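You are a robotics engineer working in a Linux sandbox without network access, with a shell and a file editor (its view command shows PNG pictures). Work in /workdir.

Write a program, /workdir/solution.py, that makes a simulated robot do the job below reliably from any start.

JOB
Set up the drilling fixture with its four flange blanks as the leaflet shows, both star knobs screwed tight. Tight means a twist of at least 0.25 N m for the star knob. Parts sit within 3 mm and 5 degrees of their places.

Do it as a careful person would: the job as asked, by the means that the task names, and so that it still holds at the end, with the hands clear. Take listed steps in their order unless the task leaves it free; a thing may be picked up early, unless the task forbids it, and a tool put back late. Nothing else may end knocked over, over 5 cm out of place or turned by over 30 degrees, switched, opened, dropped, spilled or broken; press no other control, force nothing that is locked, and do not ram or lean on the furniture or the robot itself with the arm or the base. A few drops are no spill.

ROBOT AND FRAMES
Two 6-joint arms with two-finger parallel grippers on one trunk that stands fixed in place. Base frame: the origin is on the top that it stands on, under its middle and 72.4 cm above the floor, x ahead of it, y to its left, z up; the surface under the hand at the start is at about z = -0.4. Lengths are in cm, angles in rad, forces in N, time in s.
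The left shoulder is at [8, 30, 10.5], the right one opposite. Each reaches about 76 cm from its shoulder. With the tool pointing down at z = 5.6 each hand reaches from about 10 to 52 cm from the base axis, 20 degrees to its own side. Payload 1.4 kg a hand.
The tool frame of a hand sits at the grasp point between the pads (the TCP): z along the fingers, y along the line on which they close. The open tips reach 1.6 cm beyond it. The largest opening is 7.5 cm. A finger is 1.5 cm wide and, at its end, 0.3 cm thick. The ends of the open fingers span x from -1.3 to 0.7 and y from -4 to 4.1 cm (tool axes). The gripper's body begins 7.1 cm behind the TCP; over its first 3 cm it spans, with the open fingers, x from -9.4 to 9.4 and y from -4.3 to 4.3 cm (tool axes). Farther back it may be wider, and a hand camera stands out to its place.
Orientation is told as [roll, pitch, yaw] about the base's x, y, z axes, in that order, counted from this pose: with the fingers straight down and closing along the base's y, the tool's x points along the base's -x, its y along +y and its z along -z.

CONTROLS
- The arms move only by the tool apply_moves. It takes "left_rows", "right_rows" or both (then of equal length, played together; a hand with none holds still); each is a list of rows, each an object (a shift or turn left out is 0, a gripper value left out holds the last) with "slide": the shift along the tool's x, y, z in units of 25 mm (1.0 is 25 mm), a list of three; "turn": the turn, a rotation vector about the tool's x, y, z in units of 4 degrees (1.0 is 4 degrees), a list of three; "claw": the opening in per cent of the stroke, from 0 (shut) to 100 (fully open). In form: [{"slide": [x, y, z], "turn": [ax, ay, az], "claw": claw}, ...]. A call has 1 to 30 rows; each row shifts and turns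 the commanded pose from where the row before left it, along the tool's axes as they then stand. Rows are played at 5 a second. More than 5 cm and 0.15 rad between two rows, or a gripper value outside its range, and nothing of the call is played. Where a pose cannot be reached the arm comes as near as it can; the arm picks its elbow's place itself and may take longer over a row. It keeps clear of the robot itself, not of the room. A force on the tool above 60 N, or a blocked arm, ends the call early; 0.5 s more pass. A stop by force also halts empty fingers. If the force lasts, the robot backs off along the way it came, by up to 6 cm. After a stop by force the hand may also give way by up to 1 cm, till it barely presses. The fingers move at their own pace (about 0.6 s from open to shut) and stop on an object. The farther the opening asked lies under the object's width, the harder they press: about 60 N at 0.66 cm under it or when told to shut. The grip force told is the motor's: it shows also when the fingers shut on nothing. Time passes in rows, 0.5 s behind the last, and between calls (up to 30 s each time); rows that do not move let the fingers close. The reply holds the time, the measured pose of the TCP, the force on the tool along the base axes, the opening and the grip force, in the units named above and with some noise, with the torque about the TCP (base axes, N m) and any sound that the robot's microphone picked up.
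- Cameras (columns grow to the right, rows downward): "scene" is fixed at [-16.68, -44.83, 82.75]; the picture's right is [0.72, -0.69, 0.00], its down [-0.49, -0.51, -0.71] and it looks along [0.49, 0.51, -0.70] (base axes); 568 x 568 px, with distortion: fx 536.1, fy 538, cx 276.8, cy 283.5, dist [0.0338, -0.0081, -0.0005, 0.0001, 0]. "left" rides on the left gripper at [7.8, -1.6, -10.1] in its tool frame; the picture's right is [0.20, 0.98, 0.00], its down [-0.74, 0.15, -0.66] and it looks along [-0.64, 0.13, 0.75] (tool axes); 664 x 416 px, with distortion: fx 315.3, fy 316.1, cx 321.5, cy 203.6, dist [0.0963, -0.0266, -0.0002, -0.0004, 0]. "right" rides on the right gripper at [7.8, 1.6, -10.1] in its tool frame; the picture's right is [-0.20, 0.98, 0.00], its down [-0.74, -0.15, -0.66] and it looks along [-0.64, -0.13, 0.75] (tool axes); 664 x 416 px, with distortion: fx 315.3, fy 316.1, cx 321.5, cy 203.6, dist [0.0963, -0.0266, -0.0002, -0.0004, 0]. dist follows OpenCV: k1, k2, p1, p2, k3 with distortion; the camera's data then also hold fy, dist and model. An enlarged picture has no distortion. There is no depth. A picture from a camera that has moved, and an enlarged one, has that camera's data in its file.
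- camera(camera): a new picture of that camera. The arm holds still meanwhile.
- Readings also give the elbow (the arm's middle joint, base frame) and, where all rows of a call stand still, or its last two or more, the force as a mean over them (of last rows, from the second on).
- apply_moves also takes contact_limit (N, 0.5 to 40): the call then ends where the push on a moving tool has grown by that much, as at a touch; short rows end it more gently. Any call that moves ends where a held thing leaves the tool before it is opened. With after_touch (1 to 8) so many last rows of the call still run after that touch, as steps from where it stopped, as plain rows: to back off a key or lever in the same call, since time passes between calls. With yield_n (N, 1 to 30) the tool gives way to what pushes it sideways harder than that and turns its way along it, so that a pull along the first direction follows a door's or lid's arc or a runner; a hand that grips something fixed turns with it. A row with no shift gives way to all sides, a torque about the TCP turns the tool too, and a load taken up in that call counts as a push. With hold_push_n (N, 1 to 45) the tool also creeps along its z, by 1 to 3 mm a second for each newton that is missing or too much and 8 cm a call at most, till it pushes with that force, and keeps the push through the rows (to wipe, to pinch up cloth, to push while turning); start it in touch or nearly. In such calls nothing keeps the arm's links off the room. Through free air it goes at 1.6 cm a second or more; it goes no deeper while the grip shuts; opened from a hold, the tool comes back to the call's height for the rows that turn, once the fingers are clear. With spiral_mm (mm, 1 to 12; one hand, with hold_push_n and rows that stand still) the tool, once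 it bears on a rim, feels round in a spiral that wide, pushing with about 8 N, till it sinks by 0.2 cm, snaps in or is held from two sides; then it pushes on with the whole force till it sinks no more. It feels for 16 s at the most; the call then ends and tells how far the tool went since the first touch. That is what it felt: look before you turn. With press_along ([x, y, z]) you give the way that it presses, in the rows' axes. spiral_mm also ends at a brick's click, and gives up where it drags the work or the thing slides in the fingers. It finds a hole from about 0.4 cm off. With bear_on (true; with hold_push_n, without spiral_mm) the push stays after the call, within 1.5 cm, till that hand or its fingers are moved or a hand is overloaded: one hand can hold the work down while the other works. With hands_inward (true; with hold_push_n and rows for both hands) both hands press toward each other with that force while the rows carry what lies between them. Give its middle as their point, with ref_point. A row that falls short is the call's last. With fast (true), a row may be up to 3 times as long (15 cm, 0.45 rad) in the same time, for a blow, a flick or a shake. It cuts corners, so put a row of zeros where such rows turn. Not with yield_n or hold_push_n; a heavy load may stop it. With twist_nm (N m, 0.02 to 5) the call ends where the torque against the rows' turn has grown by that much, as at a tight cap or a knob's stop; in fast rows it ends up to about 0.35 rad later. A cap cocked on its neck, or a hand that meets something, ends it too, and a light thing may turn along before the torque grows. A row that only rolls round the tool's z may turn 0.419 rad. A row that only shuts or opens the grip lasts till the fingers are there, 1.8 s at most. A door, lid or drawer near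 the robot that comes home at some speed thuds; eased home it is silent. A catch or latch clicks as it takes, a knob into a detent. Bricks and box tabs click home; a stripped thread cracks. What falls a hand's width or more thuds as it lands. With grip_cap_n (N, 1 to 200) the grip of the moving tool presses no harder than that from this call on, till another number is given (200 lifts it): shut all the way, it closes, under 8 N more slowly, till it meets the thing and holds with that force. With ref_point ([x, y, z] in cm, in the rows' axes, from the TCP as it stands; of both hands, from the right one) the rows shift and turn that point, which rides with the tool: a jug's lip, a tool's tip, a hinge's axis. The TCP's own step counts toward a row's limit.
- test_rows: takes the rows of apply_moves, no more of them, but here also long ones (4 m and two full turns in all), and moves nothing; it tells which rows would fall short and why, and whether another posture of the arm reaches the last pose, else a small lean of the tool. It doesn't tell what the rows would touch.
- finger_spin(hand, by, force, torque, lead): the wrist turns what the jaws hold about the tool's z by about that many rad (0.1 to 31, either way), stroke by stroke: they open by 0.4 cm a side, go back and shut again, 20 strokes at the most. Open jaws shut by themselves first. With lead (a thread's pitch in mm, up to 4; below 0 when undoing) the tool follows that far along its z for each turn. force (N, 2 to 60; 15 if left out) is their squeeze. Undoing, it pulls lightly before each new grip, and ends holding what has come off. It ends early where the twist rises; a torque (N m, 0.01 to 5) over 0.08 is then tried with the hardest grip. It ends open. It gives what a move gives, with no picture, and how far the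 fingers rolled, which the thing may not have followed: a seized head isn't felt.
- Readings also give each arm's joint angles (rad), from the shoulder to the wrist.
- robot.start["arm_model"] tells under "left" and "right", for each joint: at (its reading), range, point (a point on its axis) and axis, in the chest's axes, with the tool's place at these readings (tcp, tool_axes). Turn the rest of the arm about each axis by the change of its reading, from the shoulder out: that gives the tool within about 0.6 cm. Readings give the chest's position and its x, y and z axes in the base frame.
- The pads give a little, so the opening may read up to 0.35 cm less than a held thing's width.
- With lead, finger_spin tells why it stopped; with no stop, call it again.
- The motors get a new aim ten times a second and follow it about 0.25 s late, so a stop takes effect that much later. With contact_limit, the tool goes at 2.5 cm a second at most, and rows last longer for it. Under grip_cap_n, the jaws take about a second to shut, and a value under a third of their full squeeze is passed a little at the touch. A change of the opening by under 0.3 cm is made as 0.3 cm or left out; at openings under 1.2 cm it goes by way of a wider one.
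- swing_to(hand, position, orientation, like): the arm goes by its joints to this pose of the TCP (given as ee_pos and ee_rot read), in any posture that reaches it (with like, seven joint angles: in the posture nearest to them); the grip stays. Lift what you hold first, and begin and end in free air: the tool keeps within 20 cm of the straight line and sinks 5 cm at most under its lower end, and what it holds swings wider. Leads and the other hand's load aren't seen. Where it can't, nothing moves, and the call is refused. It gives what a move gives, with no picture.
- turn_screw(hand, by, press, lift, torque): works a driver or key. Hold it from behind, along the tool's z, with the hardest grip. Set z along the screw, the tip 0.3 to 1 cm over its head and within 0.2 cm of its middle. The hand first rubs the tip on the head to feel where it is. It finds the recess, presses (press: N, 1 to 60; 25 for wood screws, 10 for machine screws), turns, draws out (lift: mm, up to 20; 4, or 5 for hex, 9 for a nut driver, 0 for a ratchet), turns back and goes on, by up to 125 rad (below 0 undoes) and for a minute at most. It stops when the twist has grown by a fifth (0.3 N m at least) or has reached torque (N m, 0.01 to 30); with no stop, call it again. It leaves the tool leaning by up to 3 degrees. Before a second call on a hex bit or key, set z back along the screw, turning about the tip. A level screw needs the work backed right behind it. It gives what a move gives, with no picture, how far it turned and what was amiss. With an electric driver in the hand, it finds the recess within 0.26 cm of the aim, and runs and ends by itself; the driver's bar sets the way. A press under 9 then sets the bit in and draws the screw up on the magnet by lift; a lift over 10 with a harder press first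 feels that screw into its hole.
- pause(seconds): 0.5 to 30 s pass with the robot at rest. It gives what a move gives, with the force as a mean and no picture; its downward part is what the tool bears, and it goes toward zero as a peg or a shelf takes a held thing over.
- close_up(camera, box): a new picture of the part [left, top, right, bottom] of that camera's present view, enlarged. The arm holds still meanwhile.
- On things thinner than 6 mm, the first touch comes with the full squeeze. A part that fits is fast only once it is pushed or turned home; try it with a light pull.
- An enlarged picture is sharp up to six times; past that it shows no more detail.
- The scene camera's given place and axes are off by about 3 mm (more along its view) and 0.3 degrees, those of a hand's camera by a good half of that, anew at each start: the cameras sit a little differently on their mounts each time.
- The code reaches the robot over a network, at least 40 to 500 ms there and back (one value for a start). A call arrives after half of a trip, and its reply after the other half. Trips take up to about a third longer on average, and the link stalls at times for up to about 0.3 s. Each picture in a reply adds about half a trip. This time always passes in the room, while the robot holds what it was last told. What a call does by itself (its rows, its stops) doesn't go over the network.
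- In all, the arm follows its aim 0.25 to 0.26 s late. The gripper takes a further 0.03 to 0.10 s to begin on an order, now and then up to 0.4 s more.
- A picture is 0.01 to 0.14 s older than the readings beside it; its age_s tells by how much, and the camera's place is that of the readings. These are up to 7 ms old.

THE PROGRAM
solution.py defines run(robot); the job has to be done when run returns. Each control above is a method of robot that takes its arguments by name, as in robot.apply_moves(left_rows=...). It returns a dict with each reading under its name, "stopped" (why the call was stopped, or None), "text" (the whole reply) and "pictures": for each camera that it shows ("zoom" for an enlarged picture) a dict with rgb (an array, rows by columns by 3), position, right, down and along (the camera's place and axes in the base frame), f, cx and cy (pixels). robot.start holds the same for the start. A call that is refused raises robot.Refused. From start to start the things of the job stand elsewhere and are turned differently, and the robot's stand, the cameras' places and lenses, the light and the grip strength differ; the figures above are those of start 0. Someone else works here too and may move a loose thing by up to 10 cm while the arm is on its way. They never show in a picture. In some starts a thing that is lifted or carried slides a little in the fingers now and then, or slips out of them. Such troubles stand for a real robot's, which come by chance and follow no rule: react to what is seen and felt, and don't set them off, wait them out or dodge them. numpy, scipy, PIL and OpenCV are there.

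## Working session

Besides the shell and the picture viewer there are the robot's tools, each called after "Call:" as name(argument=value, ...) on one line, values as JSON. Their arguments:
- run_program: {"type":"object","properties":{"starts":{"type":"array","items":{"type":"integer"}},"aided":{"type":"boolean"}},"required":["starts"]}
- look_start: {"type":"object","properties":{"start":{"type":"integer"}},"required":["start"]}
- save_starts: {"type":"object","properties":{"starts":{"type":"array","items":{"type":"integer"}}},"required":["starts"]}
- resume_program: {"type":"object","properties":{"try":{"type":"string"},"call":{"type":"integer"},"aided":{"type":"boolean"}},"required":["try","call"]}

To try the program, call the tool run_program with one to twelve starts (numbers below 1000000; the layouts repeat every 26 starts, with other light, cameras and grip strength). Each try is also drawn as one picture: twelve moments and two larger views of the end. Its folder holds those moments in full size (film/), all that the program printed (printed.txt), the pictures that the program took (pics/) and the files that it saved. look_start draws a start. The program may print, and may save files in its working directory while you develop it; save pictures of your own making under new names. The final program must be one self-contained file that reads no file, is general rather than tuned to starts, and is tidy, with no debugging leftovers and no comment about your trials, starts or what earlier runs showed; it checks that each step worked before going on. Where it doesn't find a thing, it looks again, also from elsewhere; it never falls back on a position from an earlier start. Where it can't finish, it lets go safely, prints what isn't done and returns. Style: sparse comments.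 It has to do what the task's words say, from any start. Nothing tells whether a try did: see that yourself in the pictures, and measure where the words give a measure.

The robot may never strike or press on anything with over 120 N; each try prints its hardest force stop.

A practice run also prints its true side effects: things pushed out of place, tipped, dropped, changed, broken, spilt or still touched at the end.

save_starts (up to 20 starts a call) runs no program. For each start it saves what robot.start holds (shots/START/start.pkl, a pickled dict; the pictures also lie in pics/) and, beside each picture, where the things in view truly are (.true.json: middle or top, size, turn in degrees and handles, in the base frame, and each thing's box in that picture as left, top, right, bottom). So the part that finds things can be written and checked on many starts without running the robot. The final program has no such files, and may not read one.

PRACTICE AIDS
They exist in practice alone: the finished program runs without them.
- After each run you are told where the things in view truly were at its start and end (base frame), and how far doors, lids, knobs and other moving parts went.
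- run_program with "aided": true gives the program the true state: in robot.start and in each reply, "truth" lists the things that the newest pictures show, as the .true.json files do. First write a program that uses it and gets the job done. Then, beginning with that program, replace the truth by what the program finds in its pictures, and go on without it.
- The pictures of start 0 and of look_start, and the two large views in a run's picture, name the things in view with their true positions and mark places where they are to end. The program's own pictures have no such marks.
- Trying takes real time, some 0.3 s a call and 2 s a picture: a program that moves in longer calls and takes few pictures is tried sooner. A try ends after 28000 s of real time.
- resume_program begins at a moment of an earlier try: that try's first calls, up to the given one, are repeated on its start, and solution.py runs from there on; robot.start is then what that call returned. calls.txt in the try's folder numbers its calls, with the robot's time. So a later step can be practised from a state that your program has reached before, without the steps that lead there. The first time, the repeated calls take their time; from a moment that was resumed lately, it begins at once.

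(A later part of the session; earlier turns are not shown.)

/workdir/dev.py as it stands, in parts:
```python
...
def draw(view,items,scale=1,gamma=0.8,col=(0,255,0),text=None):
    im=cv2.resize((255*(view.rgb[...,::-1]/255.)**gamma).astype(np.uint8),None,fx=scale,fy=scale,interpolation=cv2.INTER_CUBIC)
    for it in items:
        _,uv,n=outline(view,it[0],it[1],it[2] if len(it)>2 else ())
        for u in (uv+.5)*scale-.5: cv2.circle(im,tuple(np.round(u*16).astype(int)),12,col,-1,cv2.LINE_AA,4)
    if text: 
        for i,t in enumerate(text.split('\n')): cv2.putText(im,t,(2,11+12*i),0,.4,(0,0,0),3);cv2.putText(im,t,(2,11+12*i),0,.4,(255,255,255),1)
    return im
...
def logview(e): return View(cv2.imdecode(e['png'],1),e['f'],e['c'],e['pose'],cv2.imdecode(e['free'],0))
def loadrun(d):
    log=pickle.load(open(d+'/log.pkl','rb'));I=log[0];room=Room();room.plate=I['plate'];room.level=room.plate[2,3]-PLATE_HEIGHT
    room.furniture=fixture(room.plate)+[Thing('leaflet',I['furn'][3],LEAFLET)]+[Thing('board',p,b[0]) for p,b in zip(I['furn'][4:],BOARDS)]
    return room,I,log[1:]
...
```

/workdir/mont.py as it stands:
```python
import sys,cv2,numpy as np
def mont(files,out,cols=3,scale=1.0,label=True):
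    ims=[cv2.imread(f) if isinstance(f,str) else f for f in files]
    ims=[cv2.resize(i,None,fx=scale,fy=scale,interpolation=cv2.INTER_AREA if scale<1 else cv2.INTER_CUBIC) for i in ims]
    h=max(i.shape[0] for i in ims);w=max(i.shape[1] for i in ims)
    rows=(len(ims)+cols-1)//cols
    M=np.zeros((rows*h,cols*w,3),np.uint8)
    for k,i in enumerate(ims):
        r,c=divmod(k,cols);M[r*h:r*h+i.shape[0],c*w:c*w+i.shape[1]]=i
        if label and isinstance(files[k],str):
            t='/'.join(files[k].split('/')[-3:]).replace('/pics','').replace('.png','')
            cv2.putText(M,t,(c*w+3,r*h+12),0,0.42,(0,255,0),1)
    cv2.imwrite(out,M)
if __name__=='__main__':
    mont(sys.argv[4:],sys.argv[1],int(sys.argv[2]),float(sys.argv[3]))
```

```bash
cd /workdir && cat src/50_room.py src/55_calib.py src/60_arm.py
```

```text
# ---------------------------------------------------------------- the room

class Trouble(Exception):
    """A step did not work."""


class Thing:
    def __init__(self, kind, pose, solid=None):
        self.kind, self.pose, self.solid = kind, pose, solid or SOLIDS[kind]

    def centre(self):
        return apply(self.pose, self.solid.middle)

    def blocks(self):
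        return [block.moved(self.pose) for block in self.solid.blocks]


def fixture(plate):
    return [Thing('plate', plate, PLATE)] + [Thing('stud', plate @ frame([*at, 0]), STUD) for at in STUDS]


def staged(view, camera, things, covers=()):
    """The things as fit_edges takes them."""
    return [(view, camera, thing.solid, thing.pose, [(t.solid, t.pose) for t in [*things, *covers] if t is not thing])
            for thing in things]


class Room:
    def __init__(self):
        self.level, self.origin, self.plate = -0.4, np.zeros(3), None
        self.furniture, self.loose, self.fitted = [], [], []

    def things(self):
        return self.furniture + self.loose + self.fitted

    def is_open(self, points):
        """Which points lie where a part may be: within reach, off the robot and not behind the leaflet."""
        reach = np.hypot(points[:, 0] - 6, abs(points[:, 1]) - 30)
        good = (reach < 74) & (reach > 4.5) & (points[:, 0] > -20) & (norm(points[:, :2], axis=1) > 5.5)
        for thing in self.furniture:
            if thing.kind == 'leaflet':
                local = apply(inverse(thing.pose), points)
                good &= (local[:, 2] > -0.5) | (abs(local[:, 0]) > 21 - local[:, 2] / 2)
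        return good

    def blocks(self, without=()):
        fixed = [slab(400, 400, self.level - 50, self.level)] + [block.moved(frame(self.origin)) for block in STAND]
        return fixed + [block for thing in self.things() if thing not in without for block in thing.blocks()]


# ---------------------------------------------------------------- arms

class Calibration:
    """Learns where a hand truly is from where its camera is seen to be.

    The values are a shift of the base, a shift and turn of the camera on its mount and,
    for each joint, an offset, a yield to weight and a play that follows weight or motion.
    """
    SIGMA = np.r_[[1.2, 0.8, 0.7], [0.15] * 3, [0.003] * 3,
                  np.array([1, 1, 2, 3, 3, 3, 0.01, 0.1, 0.3, 0.4, 0.4, 0.1,
                            0.01, 0.1, 0.1, 0.2, 0.3, 0.3, 0.1, 0.05, 0.05, 0.1, 0.3, 0.6]) * DEG]
    SCATTER = np.diag([0.06] * 3 + [0.003] * 3) ** 2

    def __init__(self, kinematics, mount):
        self.nominal, self.given_mount = kinematics, mount
        self.kinematics, self.mount = copy.copy(kinematics), mount
        self.values, self.expected = np.zeros(33), np.zeros(33)
        self.prior = np.diag(self.SIGMA ** -2.0)
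        self.information = self.prior
        self.sightings = []

    def causes(self, q, heading):
        torques = self.nominal.weight_torques(q)
        return np.array([np.ones(6), torques, np.tanh(torques / 0.05), heading])

    def error(self, causes):
        return (causes * self.values[9:].reshape(4, 6)).sum(0)

    def predict(self, q, causes):
        """The camera's pose, and how it changes with the values."""
        q = q + self.error(causes)
        camera = self.kinematics.tool(q) @ self.mount
        into = np.kron(np.eye(2), camera[:3, :3].T)
        by_joint = into @ self.kinematics.jacobian(q, camera[:3, 3])
        return camera, np.hstack([into[:, :3], np.eye(6)] + [by_joint * cause for cause in causes])

    def add_mount(self, fit):
        self.prior[3:9, 3:9] = np.linalg.inv(fit.spread)
        self.expected[3:9] = fit.x
        self.update()

    def add(self, q, heading, camera, spread):
        self.sightings.append((q, self.causes(q, heading), camera, np.linalg.inv(spread + self.SCATTER)))
        for _ in range(3 if len(self.sightings) < 4 else 1):
            self.update()

    def update(self):
        self.information, pull = self.prior.copy(), self.prior @ (self.expected - self.values)
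        for q, causes, seen, weight in self.sightings:
            camera, J = self.predict(q, causes)
            self.information += J.T @ weight @ J
            pull += J.T @ weight @ difference(camera, seen)
        self.values = self.values + np.linalg.solve(self.information, pull)
        self.kinematics.base = self.nominal.base + self.values[:3]
        self.mount = nudged(self.given_mount, self.values[3:9])

    def doubt(self, q):
        """How far the camera may be off along and about its axes."""
        J = self.predict(q, self.causes(q, np.zeros(6)))[1]
        return J @ np.linalg.solve(self.information, J.T) + self.SCATTER


class Arm:
    """Joint angles are those that the robot reads; poses are the true ones."""
    STROKE = 7.5
    FRICTION = np.array([0.007, 0.016, 0.015, 0.013, 0.014, 0.011])
    WORKING = np.array([0, 0.5, 1.4, 1.2, 0, 0])

    def __init__(self, rig, name):
        start = rig.robot.start
        self.rig, self.room, self.name, self.other = rig, rig.room, name, None
        self.nominal = Kinematics(start['arm_model'][name], start['chest position'])
        self.side = np.sign(self.nominal.base[1])
        self.q, self.heading = self.nominal.from_reading(start[name + '_joint angles']), np.zeros(6)
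        self.read(start)
        self.calibration = Calibration(self.nominal, inverse(self.nominal.tool(self.q)) @ camera_pose(start['pictures'][name]))
        self.true = self.calibration.kinematics
        self.command, self.claw = None, None
        self.lead = np.array([-self.FRICTION, self.FRICTION])
        self.bias = np.zeros(6)
        self.held = None

    def read(self, reply):
        q = self.nominal.from_reading(reply[self.name + '_joint angles'])
        tool = self.nominal.tool(q)
        R = Rotation.from_euler('xyz', reply[self.name + '_ee_rot']).as_matrix() @ TOOL_DOWN
        off = np.r_[reply[self.name + '_ee_pos'] - tool[:3, 3], rotvec(R @ tool[:3, :3].T)]
        J = self.nominal.jacobian(q, tool[:3, 3])
        q = q + J.T @ np.linalg.solve(J @ J.T + np.diag([600] * 3 + [1] * 3), off)
        self.heading = np.clip(self.heading + (q - self.q) / 0.006, -1, 1)
        self.q, self.opening = q, reply[self.name + '_opening']

    def error(self, q, heading=np.zeros(6)):
        return self.calibration.error(self.calibration.causes(q, heading)) + self.bias

    def pose(self):
        return self.true.tool(self.q + self.error(self.q, self.heading))

    def solve(self, poses):
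        """Rough joint angles for any array of poses, and their distance from the limits."""
        q, room = self.true.solve(poses)
        q = q - self.error(self.WORKING)
        bend = np.where(room < -0.15, room, q[..., 2] - Kinematics.FORE_BEND - 0.22)
        return q, np.minimum(np.minimum(q - self.true.low, self.true.high - q).min(-1), bend)

    def joints_for(self, pose):
        true = self.true.solve(pose)[0]
        q = true - self.error(self.q, self.heading)
        return true - self.error(q, np.clip(self.heading + (q - self.q) / 0.006, -1, 1))

    def shape(self):
        beads_ = [hand_beads(self.opening)]
        return np.vstack(beads_ + ([carried(self.held.solid, self.held.pose)] if self.held else []))

    def spheres(self, q):
        links = self.true.links(q + self.error(self.WORKING))
        return np.concatenate([placed(T, shape) for T, shape in zip(links, LINKS + [HAND_ROUGHLY])], -2)

    def clearance(self, joints, shape, blocks):
        upper, fore, wrist, tool = self.true.links(joints + self.error(self.WORKING))
        outer = np.concatenate([placed(upper, LINKS[0][-1:]), placed(fore, LINKS[1]), placed(wrist, LINKS[2]),
                                placed(tool, shape)], -2)
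        robot = np.vstack([POLE + [*self.room.origin, 0], self.other.spheres(self.other.q)])
        own = clearance(placed(inverse(upper) @ tool, shape), [column(4.5, -3, 30)])
        return np.min([clearance(outer, blocks), gap_between(outer, robot) - 0.5, own], axis=0)

    def rows_to(self, path):
        rows, last = [], self.command
        for q in path:
            tools = self.nominal.tool(np.linspace(last, q, 6))
            moves = np.array([difference(a, b) for a, b in zip(tools, tools[1:])])
            count = int(5 * max(norm(moves[:, :3], axis=1).max() / 4.6, norm(moves[:, 3:], axis=1).max() / 0.14)) + 1
            between = np.linspace(last, q, count + 1)
            tools = self.nominal.tool(between)
            for a, b, end in zip(tools, tools[1:], between[1:]):
                d = difference(a, b)
                rows.append(({'slide': (d[:3] / 2.5).tolist(), 'turn': (d[3:] / DEG / 4).tolist()}, end))
            last = q
        return rows

    def swing(self, q):
        tool = self.nominal.tool(q)
        angles = Rotation.from_matrix(tool[:3, :3] @ TOOL_DOWN).as_euler('xyz')
        self.rig.call('swing_to', hand=self.name, position=tool[:3, 3].tolist(), orientation=angles.tolist(),
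                      like=self.nominal.to_reading(q))
        self.command = q

    def play(self, path, opening=None, **options):
        """Commands the joints through the path; returns why the robot stopped early, if it did."""
        rows = self.rows_to(path)
        if opening is not None:
            rows[0][0]['claw'] = float(np.clip(100 * opening / self.STROKE, 0, 100))
        for first in range(0, len(rows), 30):
            batch = rows[first:first + 30]
            reply = self.rig.call('apply_moves', **{self.name + '_rows': [row for row, _ in batch]}, **options)
            self.command = batch[-1][1]
            if reply['stopped']:
                self.command = self.q
                return reply['stopped']
        return None

    def led(self, path):
        """The commands that draw the joints along the path against their friction."""
        way = np.clip(np.diff(np.vstack([self.q, path]), axis=0) / 0.001, -1, 1)
        return path + self.lead.mean(0) + way * (self.lead[1] - self.lead[0]) / 2

    def route(self, goal, shape):
        """Joint waypoints to the goal that keep clear of everything."""
        blocks = self.room.blocks()
        ends = np.array([self.q, goal])
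        tips = self.true.tool(ends)[:, :3, 3]
        allowed = self.clearance(ends, shape, blocks) - 0.1

        @functools.lru_cache(None)
        def is_free(a, b):
            joints = np.linspace(a, b, int(abs(np.subtract(a, b)) @ [22, 22, 16, 10, 8, 6]) + 3)[1:]
            away = cdist(self.true.tool(joints)[:, :3, 3], tips)
            needed = np.minimum((allowed + 0.15 * away).min(1), 2.0)
            return (self.clearance(joints, shape, blocks) >= needed).all()

        def retreats(q):
            raised = [q + [0, -up, fold, 0, 0, 0] for up, fold in
                      ((0, 0), (0.12, 0), (0.25, 0), (0.4, 0), (0.1, -0.3), (0.45, 0.3), (0.8, 0.6))]
            raised.append([q[0], -0.1, 1.4, 1.3, 0, q[5]])
            return [tuple(q)] + [tuple(np.clip(r, self.true.low + 0.03, self.true.high - 0.03)) for r in raised[1:]
                                 if r[2] > 0.5]

        paths = [(tuple(self.q), a, b, tuple(goal)) for a in retreats(self.q) for b in retreats(goal)]
        for path in sorted(paths, key=lambda p: abs(np.diff(p, axis=0)).max(1).sum()):
            if all(is_free(a, b) for a, b in zip(path, path[1:])):
                return np.array([b for a, b in zip(path[:2], path[1:3]) if a != b and b != path[3]] + [goal])
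        raise Trouble('no free way for the %s arm' % self.name)

    def travel(self, goal, opening=None):
        shape = self.shape() if opening is None else np.vstack([self.shape(), hand_beads(opening)])
        path = self.route(goal, shape)
        before = np.vstack([self.q, path])[-2]
        easing = goal + (before - goal) * min(0.5, 0.03 / max(abs(before - goal).max(), 1e-6))
        self.bias = np.zeros(6)
        stopped = self.play(self.led(np.vstack([path[:-1], easing, goal])), opening)
        if stopped or abs(self.q - goal).max() > 0.12:
            raise Trouble('the %s arm fell short: %s' % (self.name, stopped))

    def viewpoints(self, point, near, far, count=300):
        """Postures from which the hand camera looks down at the point."""
        rng = self.rig.random
        bearing = np.arctan2(*(point - self.true.base)[1::-1])
        pitch, swing, roll = rng.uniform([-0.75, -0.5, -1.9], [0.45, 0.5, 1.9], (count, 3)).T
        R = about(2, bearing) @ about(1, pitch) @ about(0, swing) @ about(2, roll) @ TOOL_DOWN
        mount = self.calibration.mount
        sight = mount[:3, :3] @ unit([0, -0.33, 1])
        aims = mount[:3, 3] + rng.uniform(near, far, (count, 1)) * sight
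        joints, room = self.solve(frame(point - (R @ aims[..., None])[..., 0], R))
        joints = joints[(room > 0.06) & ((R @ sight)[:, 2] < -0.62)]
        return joints[self.clearance(joints, self.shape(), self.room.blocks() + [slab(400, 400, -9, 4)]) > 2.5]

    def look(self, point=None, radius=0):
        """A picture of all that the hand camera sees, or of the surroundings of a point."""
        camera = self.pose() @ self.calibration.mount
        view = self.rig.picture(self.name, camera, point, radius)
        for piece in finger_pieces(self.opening):
            corners = view.pixels(apply(inverse(self.calibration.mount), piece))
            cv2.fillConvexPoly(view.free, cv2.convexHull(np.round(corners).astype(np.int32)), 0)
        self.rig.mask_robot(view, [self.other])
        return view

    def calibrate_mount(self, views):
        lines = [(np.array(line) + [0, self.opening / 2, 0]) * [1, side, 1] for line in FINGER_RIDGES for side in (1, -1)]
        ridges, mount = Ridges(lines, 0.2), self.calibration.given_mount
        views = [View(view.rgb, view.f, view.centre, mount) for view in views]
        fit = fit_edges(lambda x: [(view, nudged(mount, x), ridges, np.eye(4), ()) for view in views],
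                        Calibration.SIGMA[3:9], 6)
        if fit.score > 0.5:
            self.calibration.add_mount(fit)

    def sight_plate(self, view):
        """Corrects the view and the calibration by the plate that it shows."""
        things = fixture(self.room.plate)
        covers = self.room.fitted + ([Thing(self.held.kind, self.pose() @ self.held.pose)] if self.held else [])
        doubt = np.sqrt(np.diag(self.calibration.doubt(self.q)))
        camera = turned_onto(view, things) if doubt[3:].max() > 0.8 * DEG else view.pose
        span = view.f * np.clip(2.5 * doubt[3:].max(), 0.012, 0.025)
        fit = fit_edges(lambda x: staged(view, nudged(camera, x), things, covers), 5 * doubt, span)
        if fit.score < 0.45 or fit.count < 25:
            return False
        view.pose = nudged(camera, fit.x)
        self.calibration.add(self.q, self.heading, view.pose, fit.spread)
        self.last_fit = fit
        return True

    def calibrate(self):
        views = []
        choices = list(self.viewpoints(self.room.plate[:3, 3], 22, 44, 600)[:120])
        for _ in range(12):
            if len(views) == 6 or not choices:
                break
            gains = [np.linalg.slogdet(self.calibration.doubt(q))[1] - 0.5 * abs(q - self.q).max() for q in choices]
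            with contextlib.suppress(Trouble):
                self.travel(choices.pop(int(np.argmax(gains))), self.STROKE)
                view = self.look()
                if self.sight_plate(view):
                    views.append(view)
        if len(views) < 3:
            raise Trouble('the %s hand camera cannot make out the plate' % self.name)
        self.calibrate_mount(views[:3])
        return views


class Rig:
    def __init__(self, robot):
        self.robot, self.room, self.random = robot, Room(), np.random.default_rng(0)
        self.arms = [Arm(self, 'left'), Arm(self, 'right')]
        self.arms[0].other, self.arms[1].other = self.arms[::-1]
        self.scene_pose = camera_pose(robot.start['pictures']['scene'])

    def call(self, control, **arguments):
        try:
            reply = getattr(self.robot, control)(**arguments)
        except self.robot.Refused as refusal:
            raise Trouble('%s was refused: %s' % (control, refusal))
        for arm in self.arms:
            if arm.name + '_ee_pos' in reply:
                arm.read(reply)
        return reply

    def picture(self, camera, pose, point=None, radius=0):
        whole = self.robot.start['pictures'][camera]
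        size = np.array(whole['rgb'].shape[1::-1], float)
        box = np.r_[0, 0, size]
        if point is not None:
            local = apply(inverse(pose), point)
            half = np.minimum(max(whole['f'] * radius / max(local[2], 1), size[0] / 12), size / 2)
            middle = np.clip([whole['cx'], whole['cy']] + whole['f'] * local[:2] / max(local[2], 1), half, size - half)
            box = np.r_[np.ceil(middle - half), np.floor(middle + half)]
        zoom = self.call('close_up', camera=camera, box=box.tolist())['pictures']['zoom']
        return View(zoom['rgb'], zoom['f'], (zoom['cx'], zoom['cy']), pose)

    def mask_robot(self, view, arms):
        spheres = np.vstack([POLE + [*self.room.origin, 0]] + [arm.spheres(arm.q) for arm in arms])
        for centre, radius in zip(apply(inverse(view.pose), spheres[:, :3]), spheres[:, 3] + 0.7):
            if centre[2] > 1.5 * radius:
                rim = centre + circle(radius, 0, 9)[0] @ turn_onto(EZ, unit(centre)).T
                cv2.fillConvexPoly(view.free, np.clip(view.pixels(rim), -9000, 9000).astype(np.int32), 0)

    def overlook(self, point=None, radius=0):
        view = self.picture('scene', self.scene_pose, point, radius)
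        self.mask_robot(view, self.arms)
        return view

    def park(self, arm):
        """Takes the arm aside, to where it hides the least of the table."""
        spots = np.array([(x, y, 0) for x in range(8, 60, 4) for y in range(-62, 63, 4)], float)
        weights = np.exp(-((spots[:, 0] - 35) / 22) ** 2 - (spots[:, 1] / 45) ** 2)
        rays = unit(spots - self.scene_pose[:3, 3])

        def cost(q):
            spheres = arm.spheres(q)
            offsets = spheres[:, :3] - self.scene_pose[:3, 3]
            hidden = (norm(offsets, axis=1) ** 2 - (rays @ offsets.T) ** 2 < spheres[:, 3] ** 2).any(1)
            return weights @ hidden + 3 * abs(q[0])

        arm.travel(min((np.array([arm.side * yaw, shoulder, 1.55 - shoulder, 1.3, 0, 0])
                        for yaw in (0.9, 1.3, 1.7, 2.1) for shoulder in (-0.3, 0.3)), key=cost))
```

```bash
cd /workdir && cat src/65_find.py src/70_spot.py dev.py t_det.py t_show.py ed.py build.py exp/e5.py
```

```text
# ---------------------------------------------------------------- finding the furniture

def turned_onto(view, things):
    """The camera's pose, turned so that the edges of the things fall on those in the picture."""
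    wide = View(np.zeros((1200, 1200, 1), np.uint8), view.f, (600, 600), view.pose)
    found = [(pose, outline(wide, solid, pose, others)) for _, _, solid, pose, others in staged(wide, view.pose, things)]
    points = np.vstack([apply(inverse(view.pose) @ pose, edges[0]) for pose, edges in found]).astype(np.float32)
    normals = doubled(np.vstack([edges[2] for _, edges in found])).astype(np.float32)
    field, best = view.edge_field(3), []
    for roll in np.arange(-9, 9.1, 1.5):
        turns = Rotation.from_rotvec(np.array(list(itertools.product(*[np.arange(-9, 9.1, 0.9)] * 2, [roll]))) * DEG)
        scores = (sample(field, view.pixels(points @ turns.as_matrix())) * normals).sum((1, 2))
        best.append((scores.max(), turns[int(scores.argmax())].as_matrix()))
    return view.pose @ frame(R=max(best, key=lambda pair: pair[0])[1])


def sweep(view, solid, origin, xs, ys, turns, keep=10):
    """The poses, out of a grid round the origin, in which the solid matches the picture best."""
    field, found = view.edge_field(1.6), []
    bands = np.array_split(ys, int(np.ptp(ys) / 25) + 1)
    for R, band in itertools.product(turns, bands):
        spots = apply(origin, [(x, y, 0) for x in xs for y in band])
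        pose = frame(spots.mean(0), origin[:3, :3] @ R)
        points, along = solid.edges(apply(inverse(pose), view.pose[:3, 3]))
        points, along = (v[::len(points) // 70 + 1] @ pose[:3, :3].T for v in (points, along))
        tangents = view.project(pose[:3, 3] + points + 0.01 * along) - view.project(pose[:3, 3] + points)
        uv = view.pixels(np.float32(apply(inverse(view.pose), spots))[:, None] + np.float32(points @ view.pose[:3, :3]))
        scores = -sample(field, uv).reshape(len(spots), -1) @ doubled(unit(tangents)).ravel()
        scores /= view.shows(uv).sum(1) + 0.4 * len(points)
        found.append((scores.max(), frame(spots[scores.argmax()], pose[:3, :3])))
    return [pose for _, pose in sorted(found, key=lambda pair: -pair[0])[:keep]]


def slid(pose, x):
    """The pose shifted by the first three values and turned about the vertical by the fourth."""
    return frame(pose[:3, 3] + x[:3], about(2, x[3]) @ pose[:3, :3])


def settle_on_table(views, make, pose, height_doubt, span=4):
    fit = fit_edges(lambda x: [item for view in views for item in staged(view, view.pose, make(slid(pose, x)))],
                    [1, 1, height_doubt, 0.06], span)
    return fit, slid(pose, fit.x)


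def find_plate(rig, whole):
    guesses = sweep(whole, PLATE, frame([0, 0, rig.room.level + PLATE_HEIGHT]), np.arange(20, 52, 0.7), np.arange(-44, 44, 0.7),
                    about(2, np.arange(-180, 0, 4) * DEG))
    tried = [settle_on_table([whole], fixture, pose, 0.6) for pose in guesses]
    for _, pose in sorted(tried, key=lambda pair: -pair[0].score * pair[0].count / (pair[0].count + 100))[:3]:
        fit, pose = settle_on_table([rig.overlook(pose[:3, 3], 17)], fixture, pose, 1.0, 6)
        if fit.score > 0.5 and fit.count > 120:
            return pose
    return None


def find_leaflet(room, views):
    origin = room.plate @ frame([0, 0, -PLATE_HEIGHT])
    guesses = sweep(views[0], LEAFLET, origin, np.arange(-22, 22, 0.8), np.arange(13, 36, 0.7),
                    about(2, np.arange(-30, 31, 2.5) * DEG) @ about(0, 60 * DEG))
    tried = [settle_on_table(views, lambda at: [Thing('leaflet', at, LEAFLET)], pose, 0.1) for pose in guesses]
    fit, pose = max(tried, key=lambda pair: pair[0].score * pair[0].count / (pair[0].count + 60))
    return Thing('leaflet', pose, LEAFLET)


def find_board(room, view, solid, side):
    origin = room.plate @ frame([28 * side, 7, -PLATE_HEIGHT])
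    guesses = sweep(view.facing(origin[:3, 3], 26, 6), solid, origin, np.arange(-9, 9, 0.6), np.arange(-12, 12, 0.6),
                    about(2, np.arange(-45, 46, 5) * DEG), 4)
    tried = [settle_on_table([view], lambda at: [Thing('board', at, solid)], pose, 0.1, 7) for pose in guesses]
    fit, pose = max(tried, key=lambda pair: pair[0].score * pair[0].count / (pair[0].count + 40))
    return fit.score * fit.count / (fit.count + 20), Thing('board', pose, solid)


# ---------------------------------------------------------------- finding the parts

RESTING_TILTS = {'pin': (0, 25, 51, 90, 128), 'ball': (0, 96), 'puck': (0, 90, 180), 'spring': (0, 90),
                 'flange': (0, 25, 90, 132, 180), 'washer': (0, 30, 90), 'knob': (0, 48, 90, 180),
                 'clamp': (0, 39, 90, 180)}


def coarse_scale(kind):
    return 5 if kind == 'clamp' else 9


@functools.lru_cache(None)
def templates(kind, elevation, distance):
    """The edges of a part in all its resting poses, seen from the south."""
    solid, turns, cells, normals, sizes = SOLIDS[kind], [], [], [], []
    R = about(0, -PI / 2 - elevation * DEG)
    view = View(np.zeros((201, 201, 1), np.uint8), coarse_scale(kind) * distance, (100, 100), frame(-distance * R[:, 2], R))
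    for tilt in RESTING_TILTS[kind]:
        headings = range(0, 360, 8 if kind == 'clamp' else 15 if kind == 'ball' else 20)
        if tilt in (0, 180):
            headings = {'clamp': range(0, 180, 8), 'knob': range(0, 45, 9)}.get(kind, [0])
        for heading in headings:
            turn = about(2, heading * DEG) @ about(0, tilt * DEG)
            _, uv, across = outline(view, solid, frame(-turn @ solid.middle, turn))
            some = np.linspace(0, len(uv) - 1, 64).astype(int)
            turns.append(turn)
            cells.append(np.round(uv[some] - 100).astype(np.int32))
            normals.append(doubled(across[some]).astype(np.float32))
            sizes.append(len(uv) * solid.spacing)
    return np.array(turns), np.array(cells), np.array(normals), np.array(sizes)


def guesses(crop, kind, reach):
    """The resting poses of a part that match the middle of the crop best, with their scores."""
    scale = coarse_scale(kind)
    sight, distance = crop.pose[:3, 2], crop.f / scale
    turns, cells, normals, sizes = templates(kind, 7 * round(np.arcsin(-sight[2]) / DEG / 7), 18 if distance < 30 else 70)
    field = crop.edge_field(1.1)
    way = np.arange(-int(reach * scale), int(reach * scale) + 1, 2)
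    spots = np.array(list(itertools.product(way, way))) + crop.centre.astype(int)
    stride = np.array([1, field.shape[1]])
    flat = field.reshape(-1, 2)
    scores = np.array([flat.take((spots @ stride)[:, None] + c @ stride, axis=0, mode='clip').reshape(len(spots), -1) @
                       n.ravel() for c, n in zip(cells, normals)]) / cells.shape[1]
    bearing = about(2, np.arctan2(crop.pose[1, 0], crop.pose[0, 0]))
    found = []
    for k in np.argsort(-scores.max(1) - 0.05 * (turns[:, 2, 2] > 0.99))[:8]:
        R = bearing @ turns[k]
        if all(angle_between(R[:, 2], pose[:3, 2]) > 0.4 for _, _, pose in found):
            middle = crop.pose[:3, 3] + distance * crop.rays(spots[scores[k].argmax()])
            found.append((scores[k].max(), kind, frame(middle - R @ SOLIDS[kind].middle, R)))
    return found[:3]


def grounded(room, solid, pose, eye):
    """The pose moved along the line of sight until the solid rests on what lies there."""
    middle = apply(pose, solid.middle)
    ray = (middle - eye) / (middle - eye)[2]
    lowest = apply(pose, solid.hull)[:, 2].min()
    for thing in room.furniture:
        if thing.kind in ('plate', 'board'):
            top = apply(thing.pose, thing.solid.hull)[:, 2].max()
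            under = np.r_[(middle + ray * (top - lowest))[:2], top - 0.5]
            if thing.blocks()[0].distance(under) < -0.3:
                return shifted(pose, ray * (top - lowest))
    return shifted(pose, ray * (room.level - lowest))


def swayed(solid, pose, x):
    """The pose shifted, and turned about the solid's middle, along the base's axes."""
    R = rot(x[3:6]) @ pose[:3, :3]
    return frame(apply(pose, solid.middle) + x[:3] - R @ solid.middle, R)


def colours(view, thing):
    """Lower quartile, median and upper quartile of the thing's tones; lightness counts from its surroundings."""
    middle = apply(inverse(view.pose), thing.centre())
    way = np.linspace(-1.4, 1.4, 27) * thing.solid.reach
    uv = view.pixels(middle + np.array(list(itertools.product(way, way, [0]))))
    uv = uv[view.shows(uv)]
    back = inverse(thing.pose)
    behind = view.pose[:3, 3] + view.rays(uv) * (middle[2] + 2 * thing.solid.reach)
    own = thing.solid.hides(apply(back, behind), apply(back, view.pose[:3, 3]))
    if own.all() or not own.any():
        return np.zeros((3, 3))
    tones = sample(view.tones(1.0), uv)
    return np.percentile(tones[own] - [np.percentile(tones[~own, 0], 70), 0, 0], [20, 50, 80], axis=0).T


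def looks_like(kind, tones):
    light, red, yellow = tones
    return True


def refit(room, view, thing, sigma=(0.5, 0.5, 0.3, 0.12, 0.12, 0.2), span=0.3):
    """Fits a part's pose to the picture; 'score' is the share of its edges that are there."""
    solid, pose = thing.solid, thing.pose
    covers = [t for t in room.furniture + room.fitted if t.kind != 'leaflet' and t is not thing and
              norm(t.centre() - thing.centre()) < t.solid.reach + 9]
    scale = view.f / norm(thing.centre() - view.pose[:3, 3])
    fit = fit_edges(lambda x: staged(view, view.pose, [Thing(thing.kind, swayed(solid, pose, x))], covers),
                    sigma, span * scale, last_width=max(0.9, 0.045 * scale))
    found = Thing(thing.kind, swayed(solid, pose, fit.x))
    shown = fit.count / max(len(solid.edges(apply(inverse(found.pose), view.pose[:3, 3]))[0]), 1)
    found.score, found.shown, found.scale = fit.score, shown, scale
    found.merit = (fit.score - 0.3) * (fit.count * solid.spacing) ** 0.5
    return found


def identify(room, view, point, kinds, reach=1.7):
    """The part that the picture shows near the point, if any."""
    crop = view.facing(point, reach + 3.3, 9)
    found = [guess for kind in kinds if kind != 'clamp' for guess in guesses(crop, kind, reach)]
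    if 'clamp' in kinds and (len(kinds) == 1 or np.percentile(crop.tones(1.0)[30:-30, 30:-30, 2], 15) < -0.15):
        found += guesses(view.facing(point, 13, 5), 'clamp', 6.5)
    found.sort(key=lambda guess: -guess[0])
    scale = np.clip(view.f / norm(point - view.pose[:3, 3]), 12, 24)
    best = None
    for score, kind, pose in found[:5]:
        if score < max(0.22, 0.7 * found[0][0]):
            break
        thing = Thing(kind, grounded(room, SOLIDS[kind], pose, view.pose[:3, 3]))
        near = view.facing(thing.centre(), 1.4 * thing.solid.reach, scale)
        thing = refit(room, near, thing)
        thing.tones, thing.coarse = colours(near, thing), score
        if looks_like(kind, thing.tones) and (best is None or thing.merit > best.merit):
            best = thing
    return best


def notable_points(room, view):
    """Places on the table where edges of many directions meet."""
    scale = view.f / norm(view.on_level(np.array(view.free.shape[::-1]) * [0.5, 0.4], room.level) - view.pose[:3, 3])
    field = view.edge_field(0.7)
    found = np.zeros((0, 3))
    for blur in (0.9 * max(scale, 6), 0.55 * max(scale, 6)):
        variety = cv2.GaussianBlur(norm(field, axis=2), (0, 0), blur) - norm(cv2.GaussianBlur(field, (0, 0), blur), axis=2)
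        variety -= np.median(variety[view.free > 0]) if view.free.any() else 0
        peaks = np.argwhere((variety == cv2.dilate(variety, np.ones((5, 5)))) & (variety > 0.8 / max(blur, 9)))
        for peak in peaks[np.argsort(-variety[tuple(peaks.T)])]:
            point = view.on_level(peak[::-1], room.level + 1.5)
            if (norm(found - point, axis=1) > 1.8).all():
                found = np.vstack([found, point])
    sharp = view.f / norm(found - view.pose[:3, 3], axis=1) > 5
    return found[sharp & room.is_open(found)]
import sys;sys.path.insert(0,'/workdir')
from lib import *
from mont import mont
import pickle,time,json,glob,os
np.set_printoptions(precision=3,suppress=True,linewidth=170)
def mkview(p): return View(p['rgb'],p['f'],(p['cx'],p['cy']),camera_pose(p))
def draw(view,items,scale=1,gamma=0.8,col=(0,255,0),text=None):
    im=cv2.resize((255*(view.rgb[...,::-1]/255.)**gamma).astype(np.uint8),None,fx=scale,fy=scale,interpolation=cv2.INTER_CUBIC)
    for it in items:
        _,uv,n=outline(view,it[0],it[1],it[2] if len(it)>2 else ())
        for u in (uv+.5)*scale-.5: cv2.circle(im,tuple(np.round(u*16).astype(int)),12,col,-1,cv2.LINE_AA,4)
    if text: 
        for i,t in enumerate(text.split('\n')): cv2.putText(im,t,(2,11+12*i),0,.4,(0,0,0),3);cv2.putText(im,t,(2,11+12*i),0,.4,(255,255,255),1)
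    return im
def rawview(S):
    K=np.array([[S['f'],0,S['cx']],[0,S['fy'],S['cy']],[0,0,1]]);K2=K.copy();K2[1,1]=K[0,0]
    return View(cv2.undistort(S['rgb'],K,np.array(S['dist']),None,K2),S['f'],(S['cx'],S['cy']),camera_pose(S))
def eepose(r,h): return frame(r[h+'_ee_pos'],Rotation.from_euler('xyz',r[h+'_ee_rot']).as_matrix()@TOOL_DOWN)
class Still:
    """Offline stand-in that crops the start pictures."""
    class Refused(Exception): pass
    def __init__(s,n): s.start=pickle.load(open(f'/workdir/shots/{n}/start.pkl','rb'))
    def close_up(s,camera,box):
        v=rawview(s.start['pictures'][camera]);l,t,r,b=map(int,box)
        return {'pictures':{'zoom':dict(rgb=v.rgb[t:b,l:r],f=v.f,cx=v.centre[0]-l,cy=v.centre[1]-t)}}
def loadview(f):
    p=json.load(open(f[:-3]+'json'));p['rgb']=cv2.imread(f)[...,::-1].copy();return mkview(p)
KIND={'locating pin':'pin','flange blank':'flange','tooling ball':'ball','brass setting puck':'puck','lift spring':'spring','bridge clamp':'clamp','thick washer':'washer','star knob':'knob'}
def logview(e): return View(cv2.imdecode(e['png'],1),e['f'],e['c'],e['pose'],cv2.imdecode(e['free'],0))
def loadrun(d):
    log=pickle.load(open(d+'/log.pkl','rb'));I=log[0];room=Room();room.plate=I['plate'];room.level=room.plate[2,3]-PLATE_HEIGHT
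    room.furniture=fixture(room.plate)+[Thing('leaflet',I['furn'][3],LEAFLET)]+[Thing('board',p,b[0]) for p,b in zip(I['furn'][4:],BOARDS)]
    return room,I,log[1:]
RUNS=[0,1,3,8,13,14,15,17,19,24]
import os;os.environ['OPENBLAS_NUM_THREADS']='1'
from dev import *
from multiprocessing import Pool
cv2.setNumThreads(1)
def one(s):
    room,I,log=loadrun(f'runs/011_start{s}');T=[t for t in I['truth'].values() if t['name'] in KIND];C=np.array([t['centre'] for t in T]);out=[];t0=time.time();npnt=0;miss=[]
    for i,e in enumerate(log):
        if e['tag'] not in sys.argv[1:]: continue
        v=logview(e)
        P=notable_points(room,v) if 't' not in e else [np.array(e['t']['centre'])];npnt+=len(P)
        if 't' not in e: miss+=[(KIND[t['name']],e['tag']) for t,c in zip(T,C) if v.shows(v.project(c+circle(2,0,9)[0])).all() and v.f/norm(c-v.pose[:3,3])>7 and (not len(P) or norm(P-c,axis=1).min()>2.7)]
        for p in P:
            f=identify(room,v,p,list(SOLIDS))
            if f is None:
                if 't' in e: miss.append((KIND[e['t']['name']],e['tag']))
                continue
            d=norm(C-f.centre(),axis=1);t=T[d.argmin()] if d.min()<2.2 else None
            r=f.solid.reach*1.3;im=cv2.resize(draw(v.facing(f.centre(),r,48/r),[(f.solid,f.pose)],1,.7),(96,96))
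            out.append(dict(s=s,i=i,tag=e['tag'],kind=f.kind,score=f.score,shown=f.shown,merit=f.merit,coarse=f.coarse,tones=f.tones,c=f.centre(),scale=v.f/norm(p-v.pose[:3,3]),tilt=angle_between(f.pose[:3,2],EZ)/DEG,t=t,ok=t is not None and KIND[t['name']]==f.kind,im=im))
    print(s,npnt,'%.0fs'%(time.time()-t0),miss);return out
if __name__=='__main__':
    with Pool(2) as p: R=sum(p.map(one,RUNS),[])
    pickle.dump(R,open(f'/tmp/det_{sys.argv[1]}.pkl','wb'))
from dev import *
R=sum([pickle.load(open(f'/tmp/det_{n}.pkl','rb')) for n in sys.argv[1:]],[]);np.set_printoptions(precision=2)
def lab(r):
    im=r['im'].copy();cv2.putText(im,f"{r['kind'][:4]} {r['score']:.2f} {r['shown']:.1f}",(1,9),0,.35,(255,255,255));cv2.putText(im,f"{r['s']}/{r['i']} T{r['tilt']:.0f}",(1,93),0,.35,(255,255,255));return im
for r in R:
    if r['kind']=='knob' and r['score']>.5 and r['tones'][1,1]>.3 and r['t'] is None: r['ok']=True;r['t']=dict(tilt=0)
for k in SOLIDS:
    G=[r for r in R if r['ok'] and r['kind']==k and r['shown']>.7];T=np.array([r['tones'] for r in G]).reshape(-1,9)
    print(k,len(G),'score',np.percentile([r['score'] for r in G],[0,5,50]),'coarse',np.percentile([r['coarse'] for r in G],[0,5]),'\n   ',T.min(0),'\n   ',T.max(0))
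bad=sorted([r for r in R if not r['ok']],key=lambda r:-r['score']*min(1,r['shown']/.6))[:54]
weak=sorted([r for r in R if r['ok'] and r['shown']>.6],key=lambda r:r['score'])[:18]
tilt=sorted([r for r in R if r['ok'] and r['shown']>.6],key=lambda r:-abs(r['tilt']-r['t']['tilt']))[:18]
mont([lab(r) for r in weak+tilt+bad],'/tmp/a.png',18,1)
def sub(f,a,b,n=1):
    import glob
    f=glob.glob('/workdir/src/'+f+'*')[0] if f[0].isdigit() else f
    s=open(f).read();assert a in s,(f,a);open(f,'w').write(s.replace(a,b,n))
def between(f,a,b,new):
    """replaces from the start of a up to (not including) b"""
    import glob
    f=glob.glob('/workdir/src/'+f+'*')[0] if f[0].isdigit() else f
    s=open(f).read();i=s.index(a);j=s.index(b,i+1) if b else len(s);open(f,'w').write(s[:i]+new+s[j:])
import sys,glob
def source(extra=()):
    return ''.join(open(f).read() for f in sorted(glob.glob('/workdir/src/*.py')))+''.join('\n\n'+open(f).read() for f in extra)
if __name__=='__main__':
    open('/workdir/lib.py','w').write(source())
    open('/workdir/solution.py','w').write(source(sys.argv[1:]))
    compile(open('/workdir/solution.py').read(),'solution.py','exec')
import pickle, time, os, traceback
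def run(robot):
    cv2.setNumThreads(1)
    log=[];t0=time.time()
    try: go(robot,log)
    except Exception: print(traceback.format_exc()[-500:])
    pickle.dump(log,open('log.pkl','wb'));print('real',round(time.time()-t0))
def go(robot,log):
    rig=Rig(robot);room=rig.room;truth={};call=rig.call
    def spy(c,**k):
        r=call(c,**k)
        for t in r.get('truth',[]): truth[(t['name'],tuple(np.round(np.array(t['centre'])/1.5)))]=t
        return r
    rig.call=spy
    def rec(tag,v,**k): log.append(dict(tag=tag,png=cv2.imencode('.png',v.rgb)[1],free=cv2.imencode('.png',v.free)[1],f=v.f,c=v.centre,pose=v.pose,**k));return v
    for a in rig.arms: a.swing(a.q+[0,-.1,0,0,0,0]);rig.park(a)
    w=rec('whole',rig.overlook());room.plate=find_plate(rig,w);room.level=room.plate[2,3]-PLATE_HEIGHT
    room.furniture=fixture(room.plate)+[find_leaflet(room,[w])];sc=[]
    for solid,side in BOARDS:
        s,b=find_board(room,rec('board',rig.overlook(apply(room.plate,[28*side,7,-1]),22)),solid,side);room.furniture.append(b);sc.append(s)
    info=dict(tag='info',plate=room.plate,furn=[t.pose for t in room.furniture],truth=truth,sc=sc);log.insert(0,info)
    for u in(110,284,458):
        for v in(110,284,458):
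            z=rig.call('close_up',camera='scene',box=[u-110,v-110,u+110,v+110])['pictures']['zoom'];V=View(z['rgb'],z['f'],(z['cx'],z['cy']),rig.scene_pose);rig.mask_robot(V,rig.arms);rec('tile',V)
    for t in list(truth.values()): rec('zoom',rig.overlook(np.array(t['centre']),9),t=t)
    arms=sorted(rig.arms,key=lambda a:-norm(a.true.base-room.plate[:3,3]))
    for a in arms:
        for v in a.calibrate(): rec('cal',v,h=a.name)
        info[a.name]=dict(S=list(a.calibration.sightings),v=a.calibration.values,res=[difference(a.calibration.predict(q,c)[0],s) for q,c,s,_ in a.calibration.sightings])
        def visit(p,near,far):
            Q=a.viewpoints(p,near,far)
            if not len(Q): return False
            try: a.travel(Q[abs(Q-a.q).max(1).argmin()]);return True
            except Trouble as e: print(str(e)[:60])
        for p in([-45*a.side,12,-2],[-45*a.side,-15,-2],[-18*a.side,-24,-2]):
            if visit(apply(room.plate,p),30,42): rec('survey',a.look(),h=a.name)
        mine=[t for t in truth.values() if np.sign(t['centre'][1]+.01)==a.side]
        for t in sorted(mine,key=lambda t:np.arctan2(*(t['centre']-a.true.base)[1::-1])*a.side):
            if visit(np.array(t['centre']),17,25): rec('close',a.look(np.array(t['centre']),9 if 'clamp' in t['name'] else 6),h=a.name,t=t,q=a.q)
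        rig.park(a)
```

```bash
cd /workdir && cat > t_a.py <<'E'
from dev import *
ims=[]
for s in [0,3,8,13,17,24]:
    room,I,log=loadrun(f'runs/011_start{s}')
    ims.append(draw(logview(log[0]),[],1,.8,text=str(s)))
mont(ims,'/tmp/a.png',3,1)
E
python t_a.py
```

```text
(no output)
```

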